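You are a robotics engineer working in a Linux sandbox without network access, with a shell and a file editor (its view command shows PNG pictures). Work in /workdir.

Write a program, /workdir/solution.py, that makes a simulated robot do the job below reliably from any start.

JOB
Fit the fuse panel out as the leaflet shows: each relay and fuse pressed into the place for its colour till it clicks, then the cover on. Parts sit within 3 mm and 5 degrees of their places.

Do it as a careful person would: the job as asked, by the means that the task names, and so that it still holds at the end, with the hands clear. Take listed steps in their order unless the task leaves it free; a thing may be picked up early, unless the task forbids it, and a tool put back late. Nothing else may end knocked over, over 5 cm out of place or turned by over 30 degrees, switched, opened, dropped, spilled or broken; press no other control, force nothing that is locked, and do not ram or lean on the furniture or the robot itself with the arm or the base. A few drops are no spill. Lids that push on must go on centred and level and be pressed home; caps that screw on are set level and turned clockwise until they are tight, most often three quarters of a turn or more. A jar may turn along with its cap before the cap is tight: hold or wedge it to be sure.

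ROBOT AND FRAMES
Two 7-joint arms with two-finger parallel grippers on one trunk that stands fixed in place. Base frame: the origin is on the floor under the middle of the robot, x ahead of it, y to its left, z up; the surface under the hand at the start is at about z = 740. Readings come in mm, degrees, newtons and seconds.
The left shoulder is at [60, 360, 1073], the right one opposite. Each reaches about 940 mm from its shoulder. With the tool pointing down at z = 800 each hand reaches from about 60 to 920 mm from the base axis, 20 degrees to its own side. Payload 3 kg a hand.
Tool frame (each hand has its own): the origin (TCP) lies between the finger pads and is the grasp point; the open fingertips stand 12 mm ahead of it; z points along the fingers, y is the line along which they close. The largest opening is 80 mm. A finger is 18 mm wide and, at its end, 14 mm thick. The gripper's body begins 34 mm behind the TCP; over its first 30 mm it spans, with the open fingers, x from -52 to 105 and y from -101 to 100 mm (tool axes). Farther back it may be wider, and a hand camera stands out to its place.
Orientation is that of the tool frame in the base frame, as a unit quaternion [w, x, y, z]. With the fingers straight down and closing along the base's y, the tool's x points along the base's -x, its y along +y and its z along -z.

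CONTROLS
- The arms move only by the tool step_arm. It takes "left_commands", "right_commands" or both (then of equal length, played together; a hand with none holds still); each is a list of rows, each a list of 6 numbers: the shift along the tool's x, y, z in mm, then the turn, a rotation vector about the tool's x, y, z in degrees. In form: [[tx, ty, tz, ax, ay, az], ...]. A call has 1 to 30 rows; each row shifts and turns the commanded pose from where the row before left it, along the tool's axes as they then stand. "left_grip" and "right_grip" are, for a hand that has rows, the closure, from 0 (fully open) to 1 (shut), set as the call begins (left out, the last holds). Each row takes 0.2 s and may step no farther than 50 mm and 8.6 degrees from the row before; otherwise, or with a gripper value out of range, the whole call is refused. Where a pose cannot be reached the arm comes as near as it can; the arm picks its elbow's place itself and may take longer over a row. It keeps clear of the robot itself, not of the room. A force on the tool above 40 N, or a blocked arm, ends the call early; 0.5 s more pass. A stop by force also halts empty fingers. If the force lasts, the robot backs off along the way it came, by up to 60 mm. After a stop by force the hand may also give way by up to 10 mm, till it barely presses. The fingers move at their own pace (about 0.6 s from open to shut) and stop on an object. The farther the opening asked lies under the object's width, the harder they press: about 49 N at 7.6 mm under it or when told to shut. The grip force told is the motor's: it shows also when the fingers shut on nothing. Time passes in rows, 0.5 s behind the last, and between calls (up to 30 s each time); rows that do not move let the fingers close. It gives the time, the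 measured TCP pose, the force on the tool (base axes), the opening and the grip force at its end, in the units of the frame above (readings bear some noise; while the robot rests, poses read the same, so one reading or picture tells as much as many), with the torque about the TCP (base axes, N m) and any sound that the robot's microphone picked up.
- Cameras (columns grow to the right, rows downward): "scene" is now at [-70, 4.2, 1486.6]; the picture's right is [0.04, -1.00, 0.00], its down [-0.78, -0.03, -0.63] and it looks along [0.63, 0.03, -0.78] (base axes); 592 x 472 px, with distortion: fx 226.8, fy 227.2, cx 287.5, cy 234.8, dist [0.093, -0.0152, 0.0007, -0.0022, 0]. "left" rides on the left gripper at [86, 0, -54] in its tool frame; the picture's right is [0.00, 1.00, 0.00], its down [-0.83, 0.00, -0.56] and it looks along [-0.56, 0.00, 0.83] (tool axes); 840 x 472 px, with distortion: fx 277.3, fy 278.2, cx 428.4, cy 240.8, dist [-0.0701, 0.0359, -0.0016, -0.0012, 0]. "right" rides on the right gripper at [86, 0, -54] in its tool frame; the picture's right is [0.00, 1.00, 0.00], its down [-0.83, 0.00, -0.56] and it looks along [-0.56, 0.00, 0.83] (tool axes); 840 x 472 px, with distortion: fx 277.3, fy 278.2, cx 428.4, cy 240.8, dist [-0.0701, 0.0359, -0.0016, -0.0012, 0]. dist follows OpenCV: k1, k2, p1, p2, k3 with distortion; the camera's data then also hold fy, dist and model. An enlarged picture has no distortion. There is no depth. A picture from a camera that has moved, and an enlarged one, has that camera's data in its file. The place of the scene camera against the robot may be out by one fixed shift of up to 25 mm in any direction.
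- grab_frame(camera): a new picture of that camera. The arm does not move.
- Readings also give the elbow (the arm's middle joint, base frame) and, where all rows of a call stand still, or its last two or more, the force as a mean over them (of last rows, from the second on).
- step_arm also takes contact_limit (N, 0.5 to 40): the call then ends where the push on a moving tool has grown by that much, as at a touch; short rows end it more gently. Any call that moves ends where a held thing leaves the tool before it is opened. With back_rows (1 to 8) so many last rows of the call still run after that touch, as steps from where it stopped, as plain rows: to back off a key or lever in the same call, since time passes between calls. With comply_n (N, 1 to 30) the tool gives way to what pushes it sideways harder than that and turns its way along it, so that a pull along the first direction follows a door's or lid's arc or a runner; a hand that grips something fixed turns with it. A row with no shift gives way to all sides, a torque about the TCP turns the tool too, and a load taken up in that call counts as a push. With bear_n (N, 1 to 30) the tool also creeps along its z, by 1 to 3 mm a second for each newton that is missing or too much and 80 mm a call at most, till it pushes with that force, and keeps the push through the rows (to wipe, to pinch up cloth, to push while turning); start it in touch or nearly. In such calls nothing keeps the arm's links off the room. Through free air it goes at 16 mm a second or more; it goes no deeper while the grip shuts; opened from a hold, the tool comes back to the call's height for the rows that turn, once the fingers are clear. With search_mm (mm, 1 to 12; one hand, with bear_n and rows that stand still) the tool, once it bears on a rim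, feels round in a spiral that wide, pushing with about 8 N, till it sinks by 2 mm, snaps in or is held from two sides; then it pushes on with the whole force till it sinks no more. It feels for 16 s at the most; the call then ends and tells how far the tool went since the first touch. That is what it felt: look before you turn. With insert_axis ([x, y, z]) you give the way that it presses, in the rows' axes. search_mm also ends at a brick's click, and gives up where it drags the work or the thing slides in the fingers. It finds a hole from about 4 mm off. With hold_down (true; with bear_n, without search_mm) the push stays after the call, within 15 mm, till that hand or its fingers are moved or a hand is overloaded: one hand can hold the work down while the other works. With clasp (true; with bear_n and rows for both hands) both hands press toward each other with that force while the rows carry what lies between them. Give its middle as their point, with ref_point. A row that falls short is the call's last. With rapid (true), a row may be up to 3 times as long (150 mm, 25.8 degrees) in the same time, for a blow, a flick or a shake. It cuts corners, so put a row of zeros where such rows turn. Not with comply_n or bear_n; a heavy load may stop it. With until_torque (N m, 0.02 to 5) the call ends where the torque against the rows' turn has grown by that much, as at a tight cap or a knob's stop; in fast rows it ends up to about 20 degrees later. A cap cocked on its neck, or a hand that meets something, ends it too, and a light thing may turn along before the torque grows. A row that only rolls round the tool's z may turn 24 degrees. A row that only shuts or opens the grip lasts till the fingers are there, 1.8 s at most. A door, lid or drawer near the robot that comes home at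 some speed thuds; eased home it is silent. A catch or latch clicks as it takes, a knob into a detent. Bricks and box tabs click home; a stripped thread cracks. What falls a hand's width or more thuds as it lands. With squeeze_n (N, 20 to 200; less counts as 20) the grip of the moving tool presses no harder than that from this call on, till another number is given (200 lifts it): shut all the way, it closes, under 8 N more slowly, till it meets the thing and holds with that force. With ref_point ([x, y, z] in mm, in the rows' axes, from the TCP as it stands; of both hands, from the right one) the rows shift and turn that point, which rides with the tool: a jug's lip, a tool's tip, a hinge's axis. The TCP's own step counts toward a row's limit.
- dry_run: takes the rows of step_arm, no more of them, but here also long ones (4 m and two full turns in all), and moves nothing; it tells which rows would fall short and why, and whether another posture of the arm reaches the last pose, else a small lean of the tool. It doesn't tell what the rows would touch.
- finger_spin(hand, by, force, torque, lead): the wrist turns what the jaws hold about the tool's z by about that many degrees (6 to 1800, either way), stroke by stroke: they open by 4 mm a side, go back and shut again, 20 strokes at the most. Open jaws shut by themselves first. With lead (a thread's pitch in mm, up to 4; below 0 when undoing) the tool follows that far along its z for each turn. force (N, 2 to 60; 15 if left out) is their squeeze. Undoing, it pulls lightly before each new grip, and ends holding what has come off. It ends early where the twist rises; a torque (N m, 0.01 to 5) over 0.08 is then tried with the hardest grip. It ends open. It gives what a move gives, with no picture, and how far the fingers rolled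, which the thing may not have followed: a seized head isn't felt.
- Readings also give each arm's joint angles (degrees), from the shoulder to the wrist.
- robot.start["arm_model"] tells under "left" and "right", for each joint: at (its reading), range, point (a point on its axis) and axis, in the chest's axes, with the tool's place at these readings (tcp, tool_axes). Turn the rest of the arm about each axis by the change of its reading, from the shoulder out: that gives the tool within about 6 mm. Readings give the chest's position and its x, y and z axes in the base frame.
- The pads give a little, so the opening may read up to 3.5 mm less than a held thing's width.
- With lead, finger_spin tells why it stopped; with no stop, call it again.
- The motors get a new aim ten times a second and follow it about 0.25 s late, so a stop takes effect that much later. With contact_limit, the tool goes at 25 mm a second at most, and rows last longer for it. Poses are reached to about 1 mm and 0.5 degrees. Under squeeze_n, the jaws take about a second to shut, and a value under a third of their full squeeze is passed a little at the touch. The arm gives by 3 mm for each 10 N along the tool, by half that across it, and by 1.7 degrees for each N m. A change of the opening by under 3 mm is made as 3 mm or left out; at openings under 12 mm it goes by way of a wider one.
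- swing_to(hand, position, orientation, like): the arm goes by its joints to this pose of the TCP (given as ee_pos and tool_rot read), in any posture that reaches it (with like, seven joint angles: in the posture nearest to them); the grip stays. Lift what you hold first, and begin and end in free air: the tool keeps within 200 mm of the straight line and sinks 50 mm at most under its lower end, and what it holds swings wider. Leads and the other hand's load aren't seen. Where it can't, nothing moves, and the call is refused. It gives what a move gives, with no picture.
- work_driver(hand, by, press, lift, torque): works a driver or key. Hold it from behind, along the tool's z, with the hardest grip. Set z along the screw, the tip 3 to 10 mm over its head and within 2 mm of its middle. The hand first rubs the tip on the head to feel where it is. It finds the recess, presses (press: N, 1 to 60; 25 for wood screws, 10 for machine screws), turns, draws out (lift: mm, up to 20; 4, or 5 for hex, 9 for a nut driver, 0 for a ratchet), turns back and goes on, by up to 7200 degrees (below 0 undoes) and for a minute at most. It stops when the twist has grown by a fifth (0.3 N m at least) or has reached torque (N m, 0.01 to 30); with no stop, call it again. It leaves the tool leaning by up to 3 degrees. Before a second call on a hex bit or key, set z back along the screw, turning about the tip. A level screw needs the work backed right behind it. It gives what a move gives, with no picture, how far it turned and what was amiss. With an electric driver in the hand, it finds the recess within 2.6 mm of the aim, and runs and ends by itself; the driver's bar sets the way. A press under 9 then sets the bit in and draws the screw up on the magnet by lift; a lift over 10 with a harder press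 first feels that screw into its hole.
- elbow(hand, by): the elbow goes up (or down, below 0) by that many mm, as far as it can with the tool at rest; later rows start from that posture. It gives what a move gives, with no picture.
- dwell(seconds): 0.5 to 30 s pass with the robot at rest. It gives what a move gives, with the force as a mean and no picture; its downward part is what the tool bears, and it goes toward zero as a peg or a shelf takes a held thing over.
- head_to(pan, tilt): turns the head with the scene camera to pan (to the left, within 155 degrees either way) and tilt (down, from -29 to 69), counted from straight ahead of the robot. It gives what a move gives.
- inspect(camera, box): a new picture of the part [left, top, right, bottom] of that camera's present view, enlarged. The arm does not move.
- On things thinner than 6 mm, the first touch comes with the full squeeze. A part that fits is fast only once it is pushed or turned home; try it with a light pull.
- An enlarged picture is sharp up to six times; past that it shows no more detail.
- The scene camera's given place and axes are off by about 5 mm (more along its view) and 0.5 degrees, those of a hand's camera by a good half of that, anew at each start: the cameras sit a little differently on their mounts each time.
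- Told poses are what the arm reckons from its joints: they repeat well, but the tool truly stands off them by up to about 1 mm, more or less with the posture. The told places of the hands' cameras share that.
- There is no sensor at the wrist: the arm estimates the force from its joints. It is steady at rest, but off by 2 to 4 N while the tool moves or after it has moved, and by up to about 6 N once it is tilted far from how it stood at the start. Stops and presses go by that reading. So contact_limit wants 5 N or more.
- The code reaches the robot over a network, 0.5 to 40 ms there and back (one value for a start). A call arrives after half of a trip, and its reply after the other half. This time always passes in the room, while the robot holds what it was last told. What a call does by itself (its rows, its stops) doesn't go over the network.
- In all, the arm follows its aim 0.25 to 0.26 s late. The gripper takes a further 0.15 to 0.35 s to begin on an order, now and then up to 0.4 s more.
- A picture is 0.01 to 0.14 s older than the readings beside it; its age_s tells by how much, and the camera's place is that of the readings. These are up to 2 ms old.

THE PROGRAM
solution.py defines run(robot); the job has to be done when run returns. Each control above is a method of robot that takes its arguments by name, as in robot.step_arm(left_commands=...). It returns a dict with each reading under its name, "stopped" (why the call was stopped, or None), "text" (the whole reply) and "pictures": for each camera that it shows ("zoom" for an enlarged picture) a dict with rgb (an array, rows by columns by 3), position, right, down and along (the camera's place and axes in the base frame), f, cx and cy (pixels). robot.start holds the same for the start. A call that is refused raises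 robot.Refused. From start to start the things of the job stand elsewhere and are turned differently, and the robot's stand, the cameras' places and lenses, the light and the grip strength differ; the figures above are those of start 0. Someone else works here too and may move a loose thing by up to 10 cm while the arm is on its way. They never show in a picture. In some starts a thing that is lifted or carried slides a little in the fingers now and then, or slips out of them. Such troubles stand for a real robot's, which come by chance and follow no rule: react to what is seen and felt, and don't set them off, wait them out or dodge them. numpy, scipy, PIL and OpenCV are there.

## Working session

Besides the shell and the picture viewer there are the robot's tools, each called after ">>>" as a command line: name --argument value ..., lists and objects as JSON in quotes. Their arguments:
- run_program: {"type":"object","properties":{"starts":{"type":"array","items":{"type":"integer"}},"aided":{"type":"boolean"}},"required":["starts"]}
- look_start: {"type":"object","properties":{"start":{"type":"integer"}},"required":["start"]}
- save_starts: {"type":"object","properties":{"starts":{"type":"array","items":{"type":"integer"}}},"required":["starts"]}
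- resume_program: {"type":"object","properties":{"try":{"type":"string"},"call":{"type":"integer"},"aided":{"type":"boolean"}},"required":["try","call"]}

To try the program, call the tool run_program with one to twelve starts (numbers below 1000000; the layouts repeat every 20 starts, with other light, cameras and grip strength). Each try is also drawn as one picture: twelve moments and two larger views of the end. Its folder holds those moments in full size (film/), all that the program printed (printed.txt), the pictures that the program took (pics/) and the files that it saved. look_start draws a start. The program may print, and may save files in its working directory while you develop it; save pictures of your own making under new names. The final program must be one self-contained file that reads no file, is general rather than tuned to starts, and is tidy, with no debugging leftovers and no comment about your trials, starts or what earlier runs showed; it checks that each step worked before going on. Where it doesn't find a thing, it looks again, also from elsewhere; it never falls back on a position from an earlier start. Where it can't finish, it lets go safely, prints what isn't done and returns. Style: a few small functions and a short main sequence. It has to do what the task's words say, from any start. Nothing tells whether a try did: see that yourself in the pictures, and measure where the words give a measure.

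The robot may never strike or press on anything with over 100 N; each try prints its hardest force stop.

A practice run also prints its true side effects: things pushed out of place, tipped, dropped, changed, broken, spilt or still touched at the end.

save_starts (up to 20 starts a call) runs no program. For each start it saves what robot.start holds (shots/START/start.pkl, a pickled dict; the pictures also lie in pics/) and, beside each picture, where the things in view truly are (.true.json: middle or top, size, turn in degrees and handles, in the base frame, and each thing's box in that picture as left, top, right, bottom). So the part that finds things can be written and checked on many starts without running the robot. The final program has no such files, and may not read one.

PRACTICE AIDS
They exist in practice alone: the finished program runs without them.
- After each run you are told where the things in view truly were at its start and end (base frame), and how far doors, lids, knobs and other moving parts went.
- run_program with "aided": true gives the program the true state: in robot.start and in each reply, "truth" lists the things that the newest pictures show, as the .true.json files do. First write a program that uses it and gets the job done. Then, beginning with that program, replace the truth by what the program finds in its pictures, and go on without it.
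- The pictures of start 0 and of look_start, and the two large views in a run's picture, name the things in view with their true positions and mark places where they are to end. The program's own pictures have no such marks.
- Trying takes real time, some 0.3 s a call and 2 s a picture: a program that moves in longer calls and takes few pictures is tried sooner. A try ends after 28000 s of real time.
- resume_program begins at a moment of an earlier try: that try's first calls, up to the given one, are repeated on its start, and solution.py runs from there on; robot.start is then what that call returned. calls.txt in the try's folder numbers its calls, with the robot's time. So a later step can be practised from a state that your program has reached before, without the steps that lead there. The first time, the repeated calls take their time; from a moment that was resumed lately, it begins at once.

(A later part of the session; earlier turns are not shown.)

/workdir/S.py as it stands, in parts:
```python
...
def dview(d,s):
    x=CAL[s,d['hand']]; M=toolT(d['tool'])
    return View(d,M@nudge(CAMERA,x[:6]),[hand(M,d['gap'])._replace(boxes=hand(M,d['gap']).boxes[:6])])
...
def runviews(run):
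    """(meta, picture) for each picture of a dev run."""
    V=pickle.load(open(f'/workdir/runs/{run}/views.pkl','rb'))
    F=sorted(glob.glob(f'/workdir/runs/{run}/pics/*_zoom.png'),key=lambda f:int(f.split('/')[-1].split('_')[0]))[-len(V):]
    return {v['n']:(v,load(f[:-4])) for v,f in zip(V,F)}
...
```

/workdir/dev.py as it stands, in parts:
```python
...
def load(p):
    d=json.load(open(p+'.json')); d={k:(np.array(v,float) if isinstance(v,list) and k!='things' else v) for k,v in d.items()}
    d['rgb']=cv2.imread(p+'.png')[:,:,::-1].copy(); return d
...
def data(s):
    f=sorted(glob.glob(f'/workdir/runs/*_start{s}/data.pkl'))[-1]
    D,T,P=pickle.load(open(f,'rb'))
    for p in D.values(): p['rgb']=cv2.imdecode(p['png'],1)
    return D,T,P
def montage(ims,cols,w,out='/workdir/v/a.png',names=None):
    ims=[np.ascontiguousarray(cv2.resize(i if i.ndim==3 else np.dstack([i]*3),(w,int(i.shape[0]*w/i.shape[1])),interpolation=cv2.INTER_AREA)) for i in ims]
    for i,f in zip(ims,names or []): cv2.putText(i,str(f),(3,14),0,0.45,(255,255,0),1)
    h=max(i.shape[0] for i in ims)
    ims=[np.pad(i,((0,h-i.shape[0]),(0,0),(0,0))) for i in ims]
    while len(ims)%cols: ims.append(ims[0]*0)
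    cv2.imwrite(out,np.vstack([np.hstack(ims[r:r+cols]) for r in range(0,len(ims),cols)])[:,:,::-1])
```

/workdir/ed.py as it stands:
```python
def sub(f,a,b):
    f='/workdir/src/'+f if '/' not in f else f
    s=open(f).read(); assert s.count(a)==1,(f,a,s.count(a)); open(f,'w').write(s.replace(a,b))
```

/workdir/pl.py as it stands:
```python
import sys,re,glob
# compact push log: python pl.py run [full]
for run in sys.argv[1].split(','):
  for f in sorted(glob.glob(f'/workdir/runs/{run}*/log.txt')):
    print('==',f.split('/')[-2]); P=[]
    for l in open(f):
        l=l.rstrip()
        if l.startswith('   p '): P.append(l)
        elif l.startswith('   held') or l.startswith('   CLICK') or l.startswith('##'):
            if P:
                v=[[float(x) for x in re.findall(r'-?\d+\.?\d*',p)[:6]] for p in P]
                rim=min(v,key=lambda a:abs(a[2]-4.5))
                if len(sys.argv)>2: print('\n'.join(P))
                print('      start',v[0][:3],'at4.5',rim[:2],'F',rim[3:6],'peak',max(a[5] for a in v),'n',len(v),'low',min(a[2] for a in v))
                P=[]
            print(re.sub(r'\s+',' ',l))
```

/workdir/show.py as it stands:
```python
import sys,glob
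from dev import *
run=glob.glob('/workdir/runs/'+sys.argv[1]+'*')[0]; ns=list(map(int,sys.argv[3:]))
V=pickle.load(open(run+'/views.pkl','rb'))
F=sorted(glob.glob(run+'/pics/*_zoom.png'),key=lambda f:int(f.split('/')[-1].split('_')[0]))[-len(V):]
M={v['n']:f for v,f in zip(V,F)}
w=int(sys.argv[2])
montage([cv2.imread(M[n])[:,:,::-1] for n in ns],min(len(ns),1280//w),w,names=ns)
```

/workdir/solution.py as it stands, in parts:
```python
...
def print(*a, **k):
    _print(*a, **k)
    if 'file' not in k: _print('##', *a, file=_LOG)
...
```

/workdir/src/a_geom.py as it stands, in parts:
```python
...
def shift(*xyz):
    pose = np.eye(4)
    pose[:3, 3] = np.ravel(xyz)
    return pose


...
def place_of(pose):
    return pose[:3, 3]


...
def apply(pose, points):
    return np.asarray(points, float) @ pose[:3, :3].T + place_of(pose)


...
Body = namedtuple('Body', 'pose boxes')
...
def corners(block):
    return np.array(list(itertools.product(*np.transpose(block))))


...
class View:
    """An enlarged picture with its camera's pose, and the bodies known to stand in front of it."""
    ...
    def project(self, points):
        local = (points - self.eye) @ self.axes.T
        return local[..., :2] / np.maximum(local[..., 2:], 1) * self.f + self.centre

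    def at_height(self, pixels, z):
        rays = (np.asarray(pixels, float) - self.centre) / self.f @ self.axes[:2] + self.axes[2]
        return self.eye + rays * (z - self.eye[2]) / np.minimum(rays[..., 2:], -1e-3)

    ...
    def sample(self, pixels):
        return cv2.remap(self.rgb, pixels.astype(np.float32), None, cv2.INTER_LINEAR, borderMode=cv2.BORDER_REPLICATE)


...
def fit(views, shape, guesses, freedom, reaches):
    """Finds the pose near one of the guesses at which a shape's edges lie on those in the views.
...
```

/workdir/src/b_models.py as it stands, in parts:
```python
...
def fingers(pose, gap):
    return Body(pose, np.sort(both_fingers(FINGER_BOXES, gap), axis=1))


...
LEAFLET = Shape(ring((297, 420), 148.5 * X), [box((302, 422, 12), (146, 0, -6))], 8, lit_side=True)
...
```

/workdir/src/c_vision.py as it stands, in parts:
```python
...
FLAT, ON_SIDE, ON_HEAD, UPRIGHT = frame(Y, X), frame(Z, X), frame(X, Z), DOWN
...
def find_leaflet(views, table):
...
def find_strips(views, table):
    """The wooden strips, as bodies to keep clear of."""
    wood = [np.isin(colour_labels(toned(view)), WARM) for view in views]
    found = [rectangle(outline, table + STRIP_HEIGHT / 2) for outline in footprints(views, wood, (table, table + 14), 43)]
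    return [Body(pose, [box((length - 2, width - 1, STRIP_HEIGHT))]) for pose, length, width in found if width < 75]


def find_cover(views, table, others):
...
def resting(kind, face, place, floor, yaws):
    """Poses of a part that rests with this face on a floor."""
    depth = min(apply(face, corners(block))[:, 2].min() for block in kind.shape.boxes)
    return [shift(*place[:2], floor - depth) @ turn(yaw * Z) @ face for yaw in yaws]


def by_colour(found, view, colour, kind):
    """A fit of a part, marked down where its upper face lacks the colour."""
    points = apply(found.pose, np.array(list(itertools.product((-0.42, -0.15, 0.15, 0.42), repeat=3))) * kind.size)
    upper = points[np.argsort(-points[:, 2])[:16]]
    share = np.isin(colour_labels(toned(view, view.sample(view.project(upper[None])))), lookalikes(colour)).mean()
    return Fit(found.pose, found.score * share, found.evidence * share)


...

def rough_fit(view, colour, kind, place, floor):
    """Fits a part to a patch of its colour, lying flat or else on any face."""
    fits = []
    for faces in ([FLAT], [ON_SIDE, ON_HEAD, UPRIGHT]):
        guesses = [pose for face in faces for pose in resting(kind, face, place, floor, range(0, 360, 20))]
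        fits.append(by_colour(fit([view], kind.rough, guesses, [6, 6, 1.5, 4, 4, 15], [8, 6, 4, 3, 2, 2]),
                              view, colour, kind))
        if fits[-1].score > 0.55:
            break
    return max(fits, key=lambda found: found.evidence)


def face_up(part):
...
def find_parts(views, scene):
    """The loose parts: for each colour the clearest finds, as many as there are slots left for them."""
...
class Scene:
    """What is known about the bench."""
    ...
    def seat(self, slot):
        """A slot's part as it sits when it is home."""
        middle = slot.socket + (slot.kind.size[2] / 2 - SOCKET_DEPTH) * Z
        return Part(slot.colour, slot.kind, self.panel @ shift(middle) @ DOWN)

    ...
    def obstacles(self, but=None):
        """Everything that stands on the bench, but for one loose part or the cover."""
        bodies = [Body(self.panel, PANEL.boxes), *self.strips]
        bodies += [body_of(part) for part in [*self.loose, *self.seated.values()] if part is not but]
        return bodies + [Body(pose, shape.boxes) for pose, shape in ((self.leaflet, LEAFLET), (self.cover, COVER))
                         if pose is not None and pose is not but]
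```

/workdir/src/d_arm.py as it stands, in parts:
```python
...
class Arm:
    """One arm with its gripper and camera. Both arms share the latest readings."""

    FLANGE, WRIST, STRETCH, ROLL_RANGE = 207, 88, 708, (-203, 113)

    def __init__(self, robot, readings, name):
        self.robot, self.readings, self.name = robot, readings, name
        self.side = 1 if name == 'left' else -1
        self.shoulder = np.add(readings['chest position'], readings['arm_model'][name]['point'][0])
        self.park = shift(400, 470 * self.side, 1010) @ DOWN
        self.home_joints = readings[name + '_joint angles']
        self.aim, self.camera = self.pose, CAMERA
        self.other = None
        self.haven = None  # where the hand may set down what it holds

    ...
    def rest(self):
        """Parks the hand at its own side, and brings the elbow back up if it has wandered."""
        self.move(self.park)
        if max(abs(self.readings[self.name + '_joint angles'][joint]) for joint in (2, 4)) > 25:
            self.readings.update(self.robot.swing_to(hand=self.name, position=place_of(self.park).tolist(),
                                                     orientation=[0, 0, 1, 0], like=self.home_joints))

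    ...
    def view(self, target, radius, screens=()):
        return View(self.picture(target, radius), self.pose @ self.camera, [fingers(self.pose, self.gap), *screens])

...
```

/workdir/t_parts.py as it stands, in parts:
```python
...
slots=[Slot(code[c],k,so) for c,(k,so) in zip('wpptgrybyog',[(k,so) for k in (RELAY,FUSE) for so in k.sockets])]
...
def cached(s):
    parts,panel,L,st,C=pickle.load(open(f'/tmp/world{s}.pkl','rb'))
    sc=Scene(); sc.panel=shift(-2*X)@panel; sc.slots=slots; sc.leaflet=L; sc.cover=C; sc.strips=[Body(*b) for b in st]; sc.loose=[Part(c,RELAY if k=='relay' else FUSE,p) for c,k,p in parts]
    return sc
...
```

```bash
cd /workdir && sed -n 335,400p runs/023_start4/log.txt | grep step_ | sed -E "s/\['stops.*//; s/ F \[[^]]*\]//" | cut -c1-150; python -c "
import pickle
st=pickle.load(open('shots/0/start.pkl','rb'))
print([j for j in st['arm_model']['right']['range']])"
```

```text
219 t275 step_ left=14 -> [401.1, 469.8, 1009.4] gap 27.0 q [25, -39, -43, 156, -30, 58, 6]  
221 t281 step_ left=12 left_grip=0.49 -> [428.0, 227.1, 829.5] gap 40.9 q [26, 6, -6, 158, 5, 16, -64]  
223 t282 step_ left=3 left_grip=0.49 -> [428.9, 226.4, 777.8] gap 40.9 q [26, 16, -5, 155, 6, 9, -64]  
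224 t284 step_ left=5 contact_limit=12 -> [428.5, 226.3, 755.8] gap 40.9 q [25, 21, -3, 154, 6, 6, -65]  
225 t285 step_ left=1 left_grip=1.0 -> [428.6, 226.3, 755.8] gap 27.8 q [25, 21, -3, 154, 6, 6, -65]  
226 t286 step_ left=2 -> [428.2, 226.4, 784.9] gap 27.8 q [27, 15, -5, 156, 5, 10, -63]  
227 t288 step_ left=10 -> [430.2, 11.4, 891.7] gap 27.8 q [41, 9, -2, 141, 93, 34, -135]  
229 t291 step_ right=10 right_grip=0.72 -> [430.2, -62.6, 946.5] gap 22.1 q [115, -34, -84, 153, 36, 11, -10]  
230 t292 step_ right=3 right_grip=0.72 -> [429.9, -28.0, 912.3] gap 22.1 q [132, -39, -96, 150, 38, 3, -12]  
231 t294 step_ right=5 contact_limit=12 -> [430.1, -12.2, 897.1] gap 22.1 q [138, -42, -100, 148, 38, 0, -13]  
232 t295 step_ right=1 right_grip=1.0 -> [430.1, -11.4, 897.8] gap 7.8 q [138, -42, -100, 148, 38, 0, -13]  
233 t296 step_ left=1 left_grip=0.47 -> [430.0, 12.8, 892.2] gap 42.8 q [41, 9, -2, 141, 93, 34, -135]  
234 t297 step_ left=2 -> [429.9, 48.0, 926.9] gap 42.8 q [38, 0, -4, 146, 84, 36, -129]  
235 t300 step_ left=13 -> [400.0, 470.6, 1010.5] gap 42.8 q [-15, -30, -3, 158, -2, 52, -16]  
236 t302 step_ right=10 -> [588.9, 77.2, 889.4] gap 7.8 q [164, -82, -94, 91, -82, 82, 75]  
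237 t303 step_ right=3 -> [590.2, 76.9, 881.6] gap 7.8 q [164, -91, -88, 91, -90, 88, 75]  
238 t304 step_ right=2 -> [589.9, 77.1, 881.0] gap 7.8 q [164, -88, -90, 91, -88, 86, 75]  
239 t304 step_ left=1 -> [400.0, 470.4, 1009.2] gap 42.8 q [-15, -29, -3, 158, -2, 52, -17]  
240 t307 step_ right=12 -> [459.7, -140.0, 789.4] gap 7.8 q [124, -82, -103, 137, -94, 75, 80]  
241 t309 step_ right=4 contact_limit=8 -> [459.6, -140.1, 775.8] gap 7.8 q [124, -82, -105, 136, -95, 74, 80]  
242 t310 step_ right=1 right_grip=0.74 -> [459.6, -140.1, 774.7] gap 20.8 q [124, -82, -105, 136, -95, 74, 80]  
243 t311 step_ right=2 -> [459.3, -140.6, 825.3] gap 20.8 q [122, -80, -98, 138, -89, 77, 80]  
244 t312 step_ right=2 -> [459.7, -140.8, 889.3] gap 20.8 q [120, -78, -89, 139, -81, 82, 79]  
245 t314 step_ right=8 -> [399.1, -469.7, 1010.5] gap 20.8 q [60, -83, -65, 151, -65, 96, 34]  
247 t318 step_ left=7 left_grip=0.0 -> [471.9, 188.0, 1064.1] gap 79.8 q [0, -8, 19, 126, 8, 77, 16]  
249 t320 step_ left=6 left_grip=0.0 -> [715.1, 189.3, 1079.0] gap 79.8 q [2, 28, 16, 79, -6, 80, 18]  
251 t323 step_ left=10 -> [399.2, 471.0, 1010.6] gap 79.8 q [-18, -30, 0, 158, 0, 52, -18]  
252 t325 step_ right=7 right_grip=0.0 -> [472.5, -189.4, 1063.3] gap 80.0 q [46, -8, -25, 126, 2, 77, 21]  
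254 t327 step_ right=6 right_grip=0.0 -> [715.0, -190.8, 1078.7] gap 80.0 q [35, 30, -28, 78, 15, 81, 6]  
256 t329 step_ right=10 -> [399.5, -469.4, 1009.7] gap 80.0 q [19, -37, -38, 157, -26, 56, 2]  
258 t337 step_ left=14 left_grip=0.49 -> [776.5, 239.1, 826.8] gap 40.8 q [4, 44, 5, 94, 27, 30, -75]  
260 t339 step_ left=3 left_grip=0.49 -> [788.5, 220.2, 777.7] gap 40.8 q [13, 54, -4, 82, 18, 38, -62]  
261 t340 step_ left=5 contact_limit=12 -> [791.3, 217.3, 755.8] gap 40.8 q [13, 57, -3, 80, 18, 37, -61]  
262 t341 step_ left=1 left_grip=1.0 -> [791.3, 217.3, 756.0] gap 27.8 q [13, 57, -3, 80, 18, 37, -61]  
263 t342 step_ left=3 -> [787.9, 222.1, 785.4] gap 27.8 q [12, 53, -4, 83, 17, 38, -61]  
264 t349 step_ left=30 -> [459.7, 140.7, 771.7] gap 27.8 q [18, 24, 9, 138, 1, 27, -155]  
265 t350 step_ left=4 contact_limit=8 -> [460.3, 140.2, 756.7] gap 27.8 q [18, 27, 9, 137, 1, 25, -154]  
266 t351 step_ left=1 left_grip=0.49 -> [460.3, 140.3, 756.7] gap 40.8 q [18, 27, 9, 137, 1, 25, -154]  
267 t352 step_ left=2 -> [469.2, 140.7, 806.7] gap 40.8 q [16, 19, 11, 138, 2, 32, -155]  
268 t358 step_ left=27 left_grip=0.49 -> [452.4, 140.1, 829.2] gap 40.8 q [24, 12, 5, 147, -3, 21, 31]  
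270 t359 step_ left=3 left_grip=0.49 -> [451.7, 140.1, 778.0] gap 40.8 q [27, 21, 2, 145, -1, 14, 30]  
[[-164.0, 164.0], [-99.0, 99.0], [-164.0, 164.0], [6.0, 174.0], [-164.0, 164.0], [-33.0, 179.0], [-209.0, 119.0]]
```

```bash
cd /workdir && sed -n 1,420p runs/023_start4/log.txt | grep -E "swing|right=[0-9]+ -> \[(39|40)" | sed -E "s/\['stops.*//; s/ F \[[^]]*\]//; s/position=.*\] ->/->/" | cut -c1-150; grep -c swing runs/023*/log.txt; sed -n 290,337p runs/023_start4/log.txt | grep "right" | sed -E "s/\['stops.*//; s/ F \[[^]]*\]//" | cut -c1-150 | tail -8
```

```text
4 t6 step_ right=8 -> [401.0, -469.3, 1010.4] gap 80.0 q [-7, -30, -11, 157, -7, 52, -12]  
26 t37 step_ right=9 -> [400.1, -469.4, 1010.1] gap 80.0 q [-9, -30, -9, 158, -6, 52, -13]  
29 t43 step_ right=12 -> [400.2, -469.5, 1009.9] gap 80.0 q [-9, -30, -9, 158, -5, 52, -14]  
44 t72 step_ right=13 -> [400.3, -470.4, 1009.9] gap 42.1 q [-23, -30, 5, 158, 4, 52, -21]  
69 t95 swing hand=left -> [399.8, 470.0, 1010.2] gap 27.1 q [-7, -30, -11, 158, -7, 52, -12]  
85 t125 step_ right=13 -> [400.6, -470.6, 1010.2] gap 42.1 q [-145, 46, 128, 155, -39, 64, 13]  
86 t131 swing hand=right -> [399.9, -469.9, 1009.7] gap 42.1 q [22, -38, -40, 156, -28, 58, 5]  
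110 t155 swing hand=left -> [400.0, 469.7, 1009.8] gap 27.0 q [-7, -30, -12, 158, -7, 52, -13]  
125 t180 step_ right=13 -> [399.1, -470.4, 1010.3] gap 42.1 q [-20, -30, 2, 158, 1, 52, -19]  
147 t201 swing hand=left -> [400.5, 470.1, 1010.1] gap 26.8 q [-7, -30, -11, 158, -7, 52, -13]  
162 t226 step_ right=13 -> [399.6, -470.1, 1010.5] gap 42.1 q [-56, -37, 38, 156, 27, 57, -39]  
163 t229 swing hand=right -> [399.8, -470.4, 1010.0] gap 42.1 q [22, -38, -41, 156, -28, 58, 4]  
220 t278 swing hand=left -> [399.4, 470.7, 1010.0] gap 27.0 q [-7, -30, -12, 158, -7, 52, -12]  
245 t314 step_ right=8 -> [399.1, -469.7, 1010.5] gap 20.8 q [60, -83, -65, 151, -65, 96, 34]  
246 t316 swing hand=right -> [400.0, -469.7, 1010.1] gap 20.8 q [22, -38, -41, 156, -28, 58, 4]  
256 t329 step_ right=10 -> [399.5, -469.4, 1009.7] gap 80.0 q [19, -37, -38, 157, -26, 56, 2]  
257 t330 swing hand=right -> [400.0, -469.4, 1009.8] gap 80.0 q [22, -38, -41, 156, -28, 58, 4]  
288 t388 step_ right=1 -> [390.1, -140.2, 790.6] gap 7.9 q [120, -82, -103, 148, -97, 77, 88]  
runs/023_start1/log.txt:15
runs/023_start2/log.txt:25
runs/023_start3/log.txt:25
runs/023_start4/log.txt:38
runs/023_start5/log.txt:18
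runs/023_start6/log.txt:11
```

```bash
cd /workdir && python - <<'E'
from ed import sub
sub('d_arm.py',"        self.home_joints = readings[name + '_joint angles']\n","")
sub('d_arm.py',"like=self.home_joints","like=self.PARK_JOINTS")
sub('d_arm.py',"(-203, 113)\n","(-203, 113)\n    PARK_JOINTS = [-16, -30, -2, 158, -1, 52, -17]\n")
sub('c_vision.py','''def rough_fit(view, colour, kind, place, floor):
    """Fits a part to a patch of its colour, lying flat or else on any face."""
    fits = []
    for faces in ([FLAT], [ON_SIDE, ON_HEAD, UPRIGHT]):
        guesses = [pose for face in faces for pose in resting(kind, face, place, floor, range(0, 360, 20))]
        fits.append(by_colour(fit([view], kind.rough, guesses, [6, 6, 1.5, 4, 4, 15], [8, 6, 4, 3, 2, 2]),
                              view, colour, kind))
        if fits[-1].score > 0.55:
            break
    return max(fits, key=lambda found: found.evidence)
''','''def rough_fit(view, colour, kind, place, floor):
    """Fits a part to a patch of its colour, lying flat or else on any face."""
    fits = []
    for face in (FLAT, ON_SIDE, ON_HEAD, UPRIGHT):
        height = resting(kind, face, place, floor, [0])[0][2, 3] + 3
        guesses = resting(kind, face, view.at_height(view.project(place), height), floor, range(0, 360, 20))
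        fits.append(by_colour(fit([view], kind.rough, guesses, [6, 6, 1.5, 4, 4, 15], [8, 6, 4, 3, 2, 2]),
                              view, colour, kind))
        if fits[-1].score > 0.7:
            break
    return max(fits, key=lambda found: found.score * found.evidence)
''')
E
cat > t_sv.py <<'E'
from S import *
import sys,re
from t_parts import slots
def surveys(run):
    run=glob.glob('/workdir/runs/'+run+'*')[0].split('/')[-1]
    R=runviews(run); L=open(f'/workdir/runs/{run}/log.txt').read().split('\n'); ns=[]; done=0; panel=None
    for i,l in enumerate(L):
        m=re.match(r'(\d+) inspect',l)
        if m: ns.append(int(m[1]))
        if 'CLICK' in l: done+=1
        if 'best_of' in l and len(ns)==4: panel=shift([float(x) for x in re.findall(r'-?\d+\.\d*',l)][-4:-1])
        if 'find_parts' in l:
            use=[n for n in ns[-5:] if R[n][0]['f']<520 and abs(R[n][0]['target'][2]-740)<3][-4:]
            sc=Scene(); sc.panel=panel; sc.slots=slots; sc.seated={k:sc.seat(slots[k]) for k in range(done)}
            V=[View(R[n][1],R[n][0]['tool']@R[n][0]['camera'],[fingers(R[n][0]['tool'],R[n][0]['gap']),*map(body_of,sc.seated.values())]) for n in use]
            sc.leaflet=find_leaflet(V,sc.table)
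            if sc.leaflet is None: sc.leaflet=last
            last=sc.leaflet
            for v in V: v.screens.append(Body(sc.leaflet,LEAFLET.boxes))
            sc.strips=find_strips(V,sc.table); sc.cover=find_cover(V,sc.table,sc.obstacles())
            yield use,V,sc
def face(p): return 'SFU'[np.argmax(np.abs(p[2,:3]))]+('h' if p[2,2]>.7 else '')
if __name__=='__main__':
  for k,(use,V,sc) in enumerate(surveys(sys.argv[1])):
    if k<int(sys.argv[2]): continue
    if k>int(sys.argv[3]): break
    t=time.time(); P=find_parts(V,sc)
    print(k,use,len(P),len(sc.strips),sc.cover is not None,' '.join('%s%s%s'%(p.colour,face(p.pose),place_of(p.pose).round().astype(int)) for p in P),'%.1f'%(time.time()-t))
E
python t_sv.py 023_start2 5 10 & python t_sv.py 023_start4 4 9 >/tmp/o0; wait; cat /tmp/o0
```

```text
5 [829, 832, 836, 838] 2 2 True orangeU[442 -70 763] greenUh[ 444 -143  751] 4.0
6 [892, 895, 899, 901] 2 2 True orangeU[443 -80 763] greenU[ 444 -145  763] 2.7
7 [948, 950, 953, 956] 2 2 True orangeS[438 -74 755] greenS[ 440 -143  755] 3.7
8 [1012, 1015, 1018, 1020] 2 2 True orangeU[442 -70 763] greenS[ 447 -138  755] 3.9
9 [1073, 1076, 1079, 1081] 2 2 True orangeU[442 -70 763] greenF[ 444 -149  745] 3.8
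10 [1093, 1095, 1098, 1101] 2 2 True orangeU[443 -79 763] greenU[ 444 -144  763] 2.1
4 [828, 830, 833, 835] 1 2 True greenF[ 389 -114  744] 0.6
5 [885, 888, 892, 894] 1 2 True greenF[ 391 -115  744] 0.6
6 [943, 945, 948, 950] 0 2 True  0.4
7 [957, 959, 963, 966] 1 2 True greenF[ 390 -115  744] 0.6
8 [1016, 1019, 1023, 1025] 1 2 True greenF[ 389 -115  744] 0.6
9 [1077, 1081, 1084, 1086] 1 2 True greenF[ 390 -114  744] 0.6
```

```bash
cd /workdir && awk '/^835 /,/^850 /' runs/023_start4/log.txt | sed -E "s/\['stops.*//; s/ F \[[^]]*\]//; s/np.float64//g" | cut -c1-170; grep -n "^[0-9]* inspect" runs/023_start2/log.txt | awk -F'[: ]' '$2>838 && $2<850{print $2}'
```

```text
835 inspect {'camera': 'right', 'box': [171, 36, 680, 322]} 
836 t1026 step_ right=9 -> [400.0, -469.7, 1010.1] gap 80.0 q [20, -37, -39, 156, -27, 57, 3]  
837 t1027 swing hand=right position=[400.0, -470.0, 1010.0] -> [399.9, -470.0, 1010.2] gap 80.0 q [22, -38, -40, 156, -28, 58, 4]  
   > best_of [((0.81), 81), array([842.62,  25.92, 744.23])] 0.0s
   > best_of [((0.76), 129), array([ 753.14, -241.99,  788.78])] 0.0s
   > find_parts green[ 389. -114.  744.] 0.7s
   > choose_grasp ('right', 0.0, np.int64(29), np.int64(41), array([ 389.18, -121.25,  754.31]), True) 0.0s
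838 t1033 step_ right=14 right_grip=0.49 -> [390.5, -118.8, 829.2] gap 40.9 q [74, 10, -35, 153, 15, 22, -65]  
839 inspect {'camera': 'right', 'box': [293, 163, 549, 307]} 
   > best_of [((0.52), 61), None] 0.0s
840 t1034 step_ right=2 -> [330.8, -119.6, 851.0] gap 40.9 q [78, -3, -38, 162, -5, 22, -46]  
841 inspect {'camera': 'right', 'box': [213, 153, 445, 283]} 
   > best_of [((0.56), 143), ((0.15), 13), ((0.09), 5), ((0.22), 24), array([ 389.86, -114.12,  744.55])] 0.0s
   > choose_grasp ('right', 0.0, np.int64(29), np.int64(41), array([ 389.62, -121.31,  754.78]), True) 0.0s
842 t1038 step_ right=5 right_grip=0.49 -> [388.8, -119.1, 830.7] gap 40.9 q [78, 10, -38, 154, 13, 20, -62]  
843 inspect {'camera': 'right', 'box': [295, 164, 549, 306]} 
   > best_of [((0.5), 57), None] 0.0s
844 t1039 step_ right=2 -> [328.9, -118.0, 849.4] gap 40.9 q [83, -3, -43, 163, -11, 20, -39]  
845 inspect {'camera': 'right', 'box': [215, 153, 447, 283]} 
   > best_of [((0.53), 127), ((0.15), 13), ((0.13), 7), ((0.24), 23), array([ 389.68, -114.34,  745.02])] 0.0s
   > choose_grasp ('right', 0.0, np.int64(29), np.int64(41), array([ 389.44, -121.65,  755.16]), True) 0.0s
846 t1044 step_ right=5 right_grip=0.49 -> [388.4, -120.6, 830.6] gap 40.9 q [83, 10, -43, 154, 17, 19, -64]  
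847 inspect {'camera': 'right', 'box': [295, 165, 549, 308]} 
   > best_of [((0.52), 61), None] 0.0s
848 t1045 step_ right=2 -> [328.1, -119.2, 849.2] gap 40.9 q [90, -4, -51, 163, -13, 19, -38]  
849 inspect {'camera': 'right', 'box': [215, 153, 447, 283]} 
   > best_of [((0.53), 129), ((0.12), 9), ((0.12), 7), ((0.26), 25), array([ 389.65, -114.11,  744.52])] 0.0s
   > choose_grasp ('right', 0.0, np.int64(29), np.int64(41), array([ 389.37, -121.31,  754.73]), True) 0.0s
850 t1049 step_ right=5 right_grip=0.49 -> [388.1, -119.0, 829.8] gap 40.9 q [89, 12, -47, 154, 20, 20, -66]  
841
844
846
848
```

```bash
cd /workdir && grep -n -B3 "left the tool" runs/023_start2/log.txt | grep -v "##" | sed -E "s/\['stops.*//; s/ F \[[^]]*\]//; s/np.float64//g; s/ q \[[^]]*\]//" | cut -c1-200; grep -c "left the tool" runs/023*/log.txt; python pl.py 023_start2 | head -24 | cut -c1-120
```

```text
336-224 t288 step_ right=5 contact_limit=12 -> [785.5, -158.7, 753.2] gap 46.1  
337-225 t290 step_ right=1 right_grip=1.0 -> [785.4, -158.7, 753.2] gap 32.8  
338-226 t291 step_ right=2 -> [785.2, -158.7, 782.7] gap 32.8  
339:227 t292 step_ right=30 -> [784.9, -158.9, 790.1] gap 0.0 stopped in row 1 (right hand): the held thing left the tool; the commanded pose is now the measured one 
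--
365-246 t327 step_ right=5 contact_limit=12 -> [792.1, -152.4, 753.5] gap 46.1  
366-247 t329 step_ right=1 right_grip=1.0 -> [792.1, -152.4, 753.6] gap 32.8  
367-248 t330 step_ right=2 -> [791.6, -152.4, 782.9] gap 32.8  
368:249 t336 step_ right=30 -> [499.2, -146.4, 890.6] gap 14.8 stopped in row 30 (right hand): the held thing left the tool; the commanded pose is now the measured one ['heard: thud', 'stops so far: 1
runs/023_start1/log.txt:0
runs/023_start2/log.txt:4
runs/023_start3/log.txt:0
runs/023_start4/log.txt:0
runs/023_start5/log.txt:0
runs/023_start6/log.txt:0
== 023_start2
 held [ 0.8 -0.02 11.06] [-0.01 -0.18 -0.25] seat [ 0.44 -0.04 -0.38]
      start [0.13, -0.54, 11.6] at4.5 [-0.09, 0.11] F [-1.4, 0.7, 26.2] peak 27.1 n 11 low 2.88
 CLICK [-0.19 -0.04 0.89] [-2. -0.2 28.4] 11
 held [ 0.11 -0.05 21.2 ] [-0.08 0.82 0. ] seat [ 0.37 0.11 -0.18]
      start [-0.54, 0.13, 11.15] at4.5 [0.07, -0.17] F [-3.9, 1.1, 24.4] peak 26.7 n 12 low 0.56
 CLICK [-1.2 -0.17 0.16] [-7.9 -1.3 30.1] 12
 held [-0.18 0.01 12.14] [-0.04 -0.25 -0.13] seat [ 0.03 -0.11 -0.02]
      start [-0.25, -0.08, 9.95] at4.5 [-0.1, 0.12] F [4.1, 1.3, 19.3] peak 25.6 n 11 low 1.85
 CLICK [-0.2 0.02 0.85] [-1.2 -0.5 26.5] 11
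 held [-0.14 -0.01 16.18] [-0.17 -0.71 0.11] seat [ 0.05 0.09 -0.62]
      start [0.58, -0.65, 11.42] at4.5 [-0.42, 0.05] F [3.1, 0.3, 22.8] peak 22.8 n 7 low 10.33
 held [-0.52 -0.03 15.79] [-0.18 -3.03 0.12] seat [-0.12 0.15 -0.42]
      start [-0.02, 0.05, 10.99] at4.5 [0.39, -0.1] F [5.1, 0.3, 26.7] peak 37.5 n 23 low 2.8
 CLICK [-1.06 -0.06 0.81] [ 6.7 2.7 27.8] 23
## Setback: the right arm was stopped: stopped in row 1 (right hand): the held thing left the tool; the commanded pose i
## Setback: the right arm was stopped: stopped in row 30 (right hand): the held thing left the tool; the commanded pose 
 held [ 2. -0.16 14.11] [ 0.47 26.83 0.26] seat [ 0.49 0.32 -0.7 ]
      start [0.25, 0.3, 12.59] at4.5 [-0.91, 0.1] F [-6.8, -0.5, 19.7] peak 22.2 n 7 low 10.56
 held [ 4.32 0. 17.13] [ 0.42 45.72 -0.1 ] seat [ 0.55 0.38 -0.12]
## Setback: the fuse has slid too far to be pressed in.
 held [-0.83 0.04 10.92] [-0.9 -1.63 0.02] seat [0.5 0.1 0.15]
      start [-0.03, 1.28, 12.18] at4.5 [0.22, -0.0] F [0.4, 2.9, 24.9] peak 24.9 n 11 low 1.8
 CLICK [-0.42 0.24 0.69] [-6.5 4.8 32. ] 11
```

```bash
cd /workdir && ls /tmp/world*.pkl | wc -l; (python t_plan.py 0 1 2 3 4 5 6 7 8 9 > /tmp/o0 & python t_plan.py 10 11 12 13 14 15 16 17 18 19 > /tmp/o1; wait); tail -n +2 /tmp/o0; tail -n +2 /tmp/o1
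```

```text
20
0 r r*28/0 r*28/0 r l l l*29/0 l l l l*34/0 2s
1 r r r r(1.2) l*29/1 r l l l l*29/11 l 1s
2 r r*28/0 r l l l l l*29/22 l*34/1 l r*34/0 2s
3 r*28/0 r r r l*29/11 l l l l l*29/11 l 1s
4 r r r r l*29/22 l l l*29/11 l*34/0 l l 2s
5 r l*36/22 r*36/1 r l*29/1 l*34/22 l*34/1 l*29/1 l l l*34/11 4s
6 r*28/11 r r*28/22 r l l*34/1 l l*29/1 l l l 2s
7 r r*28/0 r r l*34/22 l r l l l l 1s
8 r*28/0 r l*36/0 r l*29/1 l l l*29/22 l l*34/2 l 3s
9 r*28/0 r r l l l l l*29/22 l*29/11 l l 2s
10 r r r l l l*34/11 l l FAILyellow[548. 214. 745.] l l 1s
11 l r r r*28/11 l*29/22 l*34/0 r l r l l 2s
12 r r*28/11 r FAILteal[ 741. -204.  751.] l*34/0 l l l*34/0 l*34/0 l l 2s
13 r*28/22 r r r l*29/33 l l l l*29/11(0.6) r l 2s
14 r r l l*28/11(2.8) l*29/0 l l l l*34/11 l*34/11 l*34/0 5s
15 r r r r*28/3 l l r l r*34/11 l l*29/1 1s
16 r l(2.4) r r l*34/0 l l r l l*29/1 l 1s
17 r*36/0 r r l l*34/0 r*34/11 l r r*29/22 l l 2s
18 r l r*28/0 l l l l*34/0(0.9) l*29/1 l l*34/22 l 2s
19 r r*36/22 r l l*29/0 l*29/0 l l l l FAILgreen[799. 147. 745.] 2s
```

```bash
cd /workdir && for f in runs/020*/log.txt runs/023*/log.txt; do grep -A3 -E "grip=1.0 .* gap 3[0-9]\." $f | grep -E "step_" | sed -E "s/\['stops.*//; s/ F \[[^]]*\]//; s/np.float64//g; s/ q \[[^]]*\]//; s/t[0-9]+ step_//; s/(left|right)_grip=1.0//; s/contact_limit=//;s/: the held.*//" | tr -d '\n' | sed -E 's/([0-9]+  ?(left|right)=1  ->)/\n\1/g' | cut -c1-230; echo; done; python show.py 023_start2 426 221 243
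```

```text
247  left=1  -> [655.0, 122.0, 754.1] gap 32.7  248  left=2 -> [655.3, 122.0, 784.3] gap 32.7  249  left=30 -> [452.4, 141.6, 890.8] gap 32.7  250  left=6 -> [441.4, 143.7, 772.2] gap 32.7  



225  right=1  -> [785.4, -158.7, 753.2] gap 32.8  226  right=2 -> [785.2, -158.7, 782.7] gap 32.8  227  right=30 -> [784.9, -158.9, 790.1] gap 0.0 stopped in row 1 (right hand)
247  right=1  -> [792.1, -152.4, 753.6] gap 32.8  248  right=2 -> [791.6, -152.4, 782.9] gap 32.8  249  right=30 -> [499.2, -146.4, 890.6] gap 14.8 stopped in row 30 (right hand)
427  left=1  -> [553.1, 48.6, 753.6] gap 32.8  428  left=2 -> [552.6, 48.9, 783.3] gap 32.8  429  left=18 -> [433.9, 139.9, 770.6] gap 32.8  430  left=4 8 -> [434.3, 139.7, 755.7] gap 32.8  



394  left=1  -> [755.0, 84.0, 752.9] gap 32.7  395  left=2 -> [755.5, 85.1, 782.6] gap 32.7  396  left=30 -> [514.6, 122.3, 889.3] gap 32.7  397  left=16 -> [453.6, 142.8, 770.3] gap 32.7  


78  right=1  -> [715.7, -311.6, 757.5] gap 35.8  79  right=3 -> [714.9, -312.7, 787.5] gap 35.8  80  right=19 -> [434.9, -139.6, 773.5] gap 35.8  81  right=4 8 -> [435.1, -139.7, 758.4] gap 35.8  
129  left=1  -> [799.7, 12.9, 760.7] gap 35.6  130  left=3 -> [789.5, 16.8, 787.9] gap 35.6  131  left=28 -> [399.7, 139.9, 776.3] gap 35.6  132  left=4 8 -> [399.6, 139.8, 761.1] gap 35.6  

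Traceback (most recent call last):
  File "/workdir/show.py", line 8, in <module>
    montage([cv2.imread(M[n])[:,:,::-1] for n in ns],min(len(ns),1280//w),w,names=ns)
                        ~^^^
KeyError: 221
```

```bash
cd /workdir && cat > t_map.py <<'E'
from t_parts import *
def plan(sc,c,r=130,k=1.6,extra=()):
    im=np.full((int(2*r*k),int(2*r*k),3),235,np.uint8)
    def P(p): return np.c_[(c[1]-p[:,1]+r)*k,(c[0]-p[:,0]+r)*k]
    for b,col in [(b,(0,0,0)) for b in sc.obstacles()]+[(b,(255,0,0)) for b in extra]:
        for bx in b.boxes: cv2.polylines(im,[cv2.convexHull(P(apply(b.pose,corners(bx))).astype(np.int32))],True,col,1)
    return im
if __name__=='__main__':
    ims=[];im2=[]
    for s,c in ((10,(548,214)),(12,(741,-204)),(19,(799,147))):
        sc=cached(s); ims.append(plan(sc,c)); D,T,P=data(s)
        print(s,P,[(t['name'],t['centre'],t['yaw'],t['tilt']) for t in T if norm(np.array(t['centre'][:2])-c)<150 or 'leaf' in t['name']], place_of(sc.leaflet))
        V=[dview(D[k],s) for k in ('left_near','right_near','left_far','right_far')]; p=np.r_[c,745]
        v=min(V,key=lambda v:norm((v.project(p)-v.size/2)/v.size)); g=np.stack(np.meshgrid(np.linspace(130,-130,416),np.linspace(130,-130,416),indexing='ij'),-1)
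        im2.append(v.sample(v.project(np.dstack([g+c,np.full((416,416),745)]))).astype(np.uint8))
    montage(im2,3,416)
E
python t_map.py
```

```text
10 [575.  50. 776.] [('yellow blade fuse', [554.0, 217.0, 744.0], -70.0, 90), ('green blade fuse', [634.0, 228.0, 744.0], 111.0, 90), ('fuse strip', [565.0, 355.0, 749.0], -90.0, 0), ('leaflet', [863.0, 80.0, 873.0], -90.0, 0)] [767.05  79.93 744.42]
12 [575. -50. 776.] [('fuse panel cover', [739.0, -351.0, 768.0], -89.0, 0), ('white plug-in relay', [714.0, -103.0, 751.0], -89.0, 90), ('teal plug-in relay', [735.0, -205.0, 751.0], -175.0, 90), ('leaflet', [894.0, -3.0, 873.0], -91.0, 0)] [798.25  -2.12 744.4 ]
19 [725.  50. 776.] [('green blade fuse', [806.0, 144.0, 744.0], -30.0, 90), ('blue blade fuse', [798.0, 228.0, 744.0], -146.0, 90), ('leaflet', [987.0, 137.0, 873.0], -102.0, 0)] [892.68 156.53 744.28]
```

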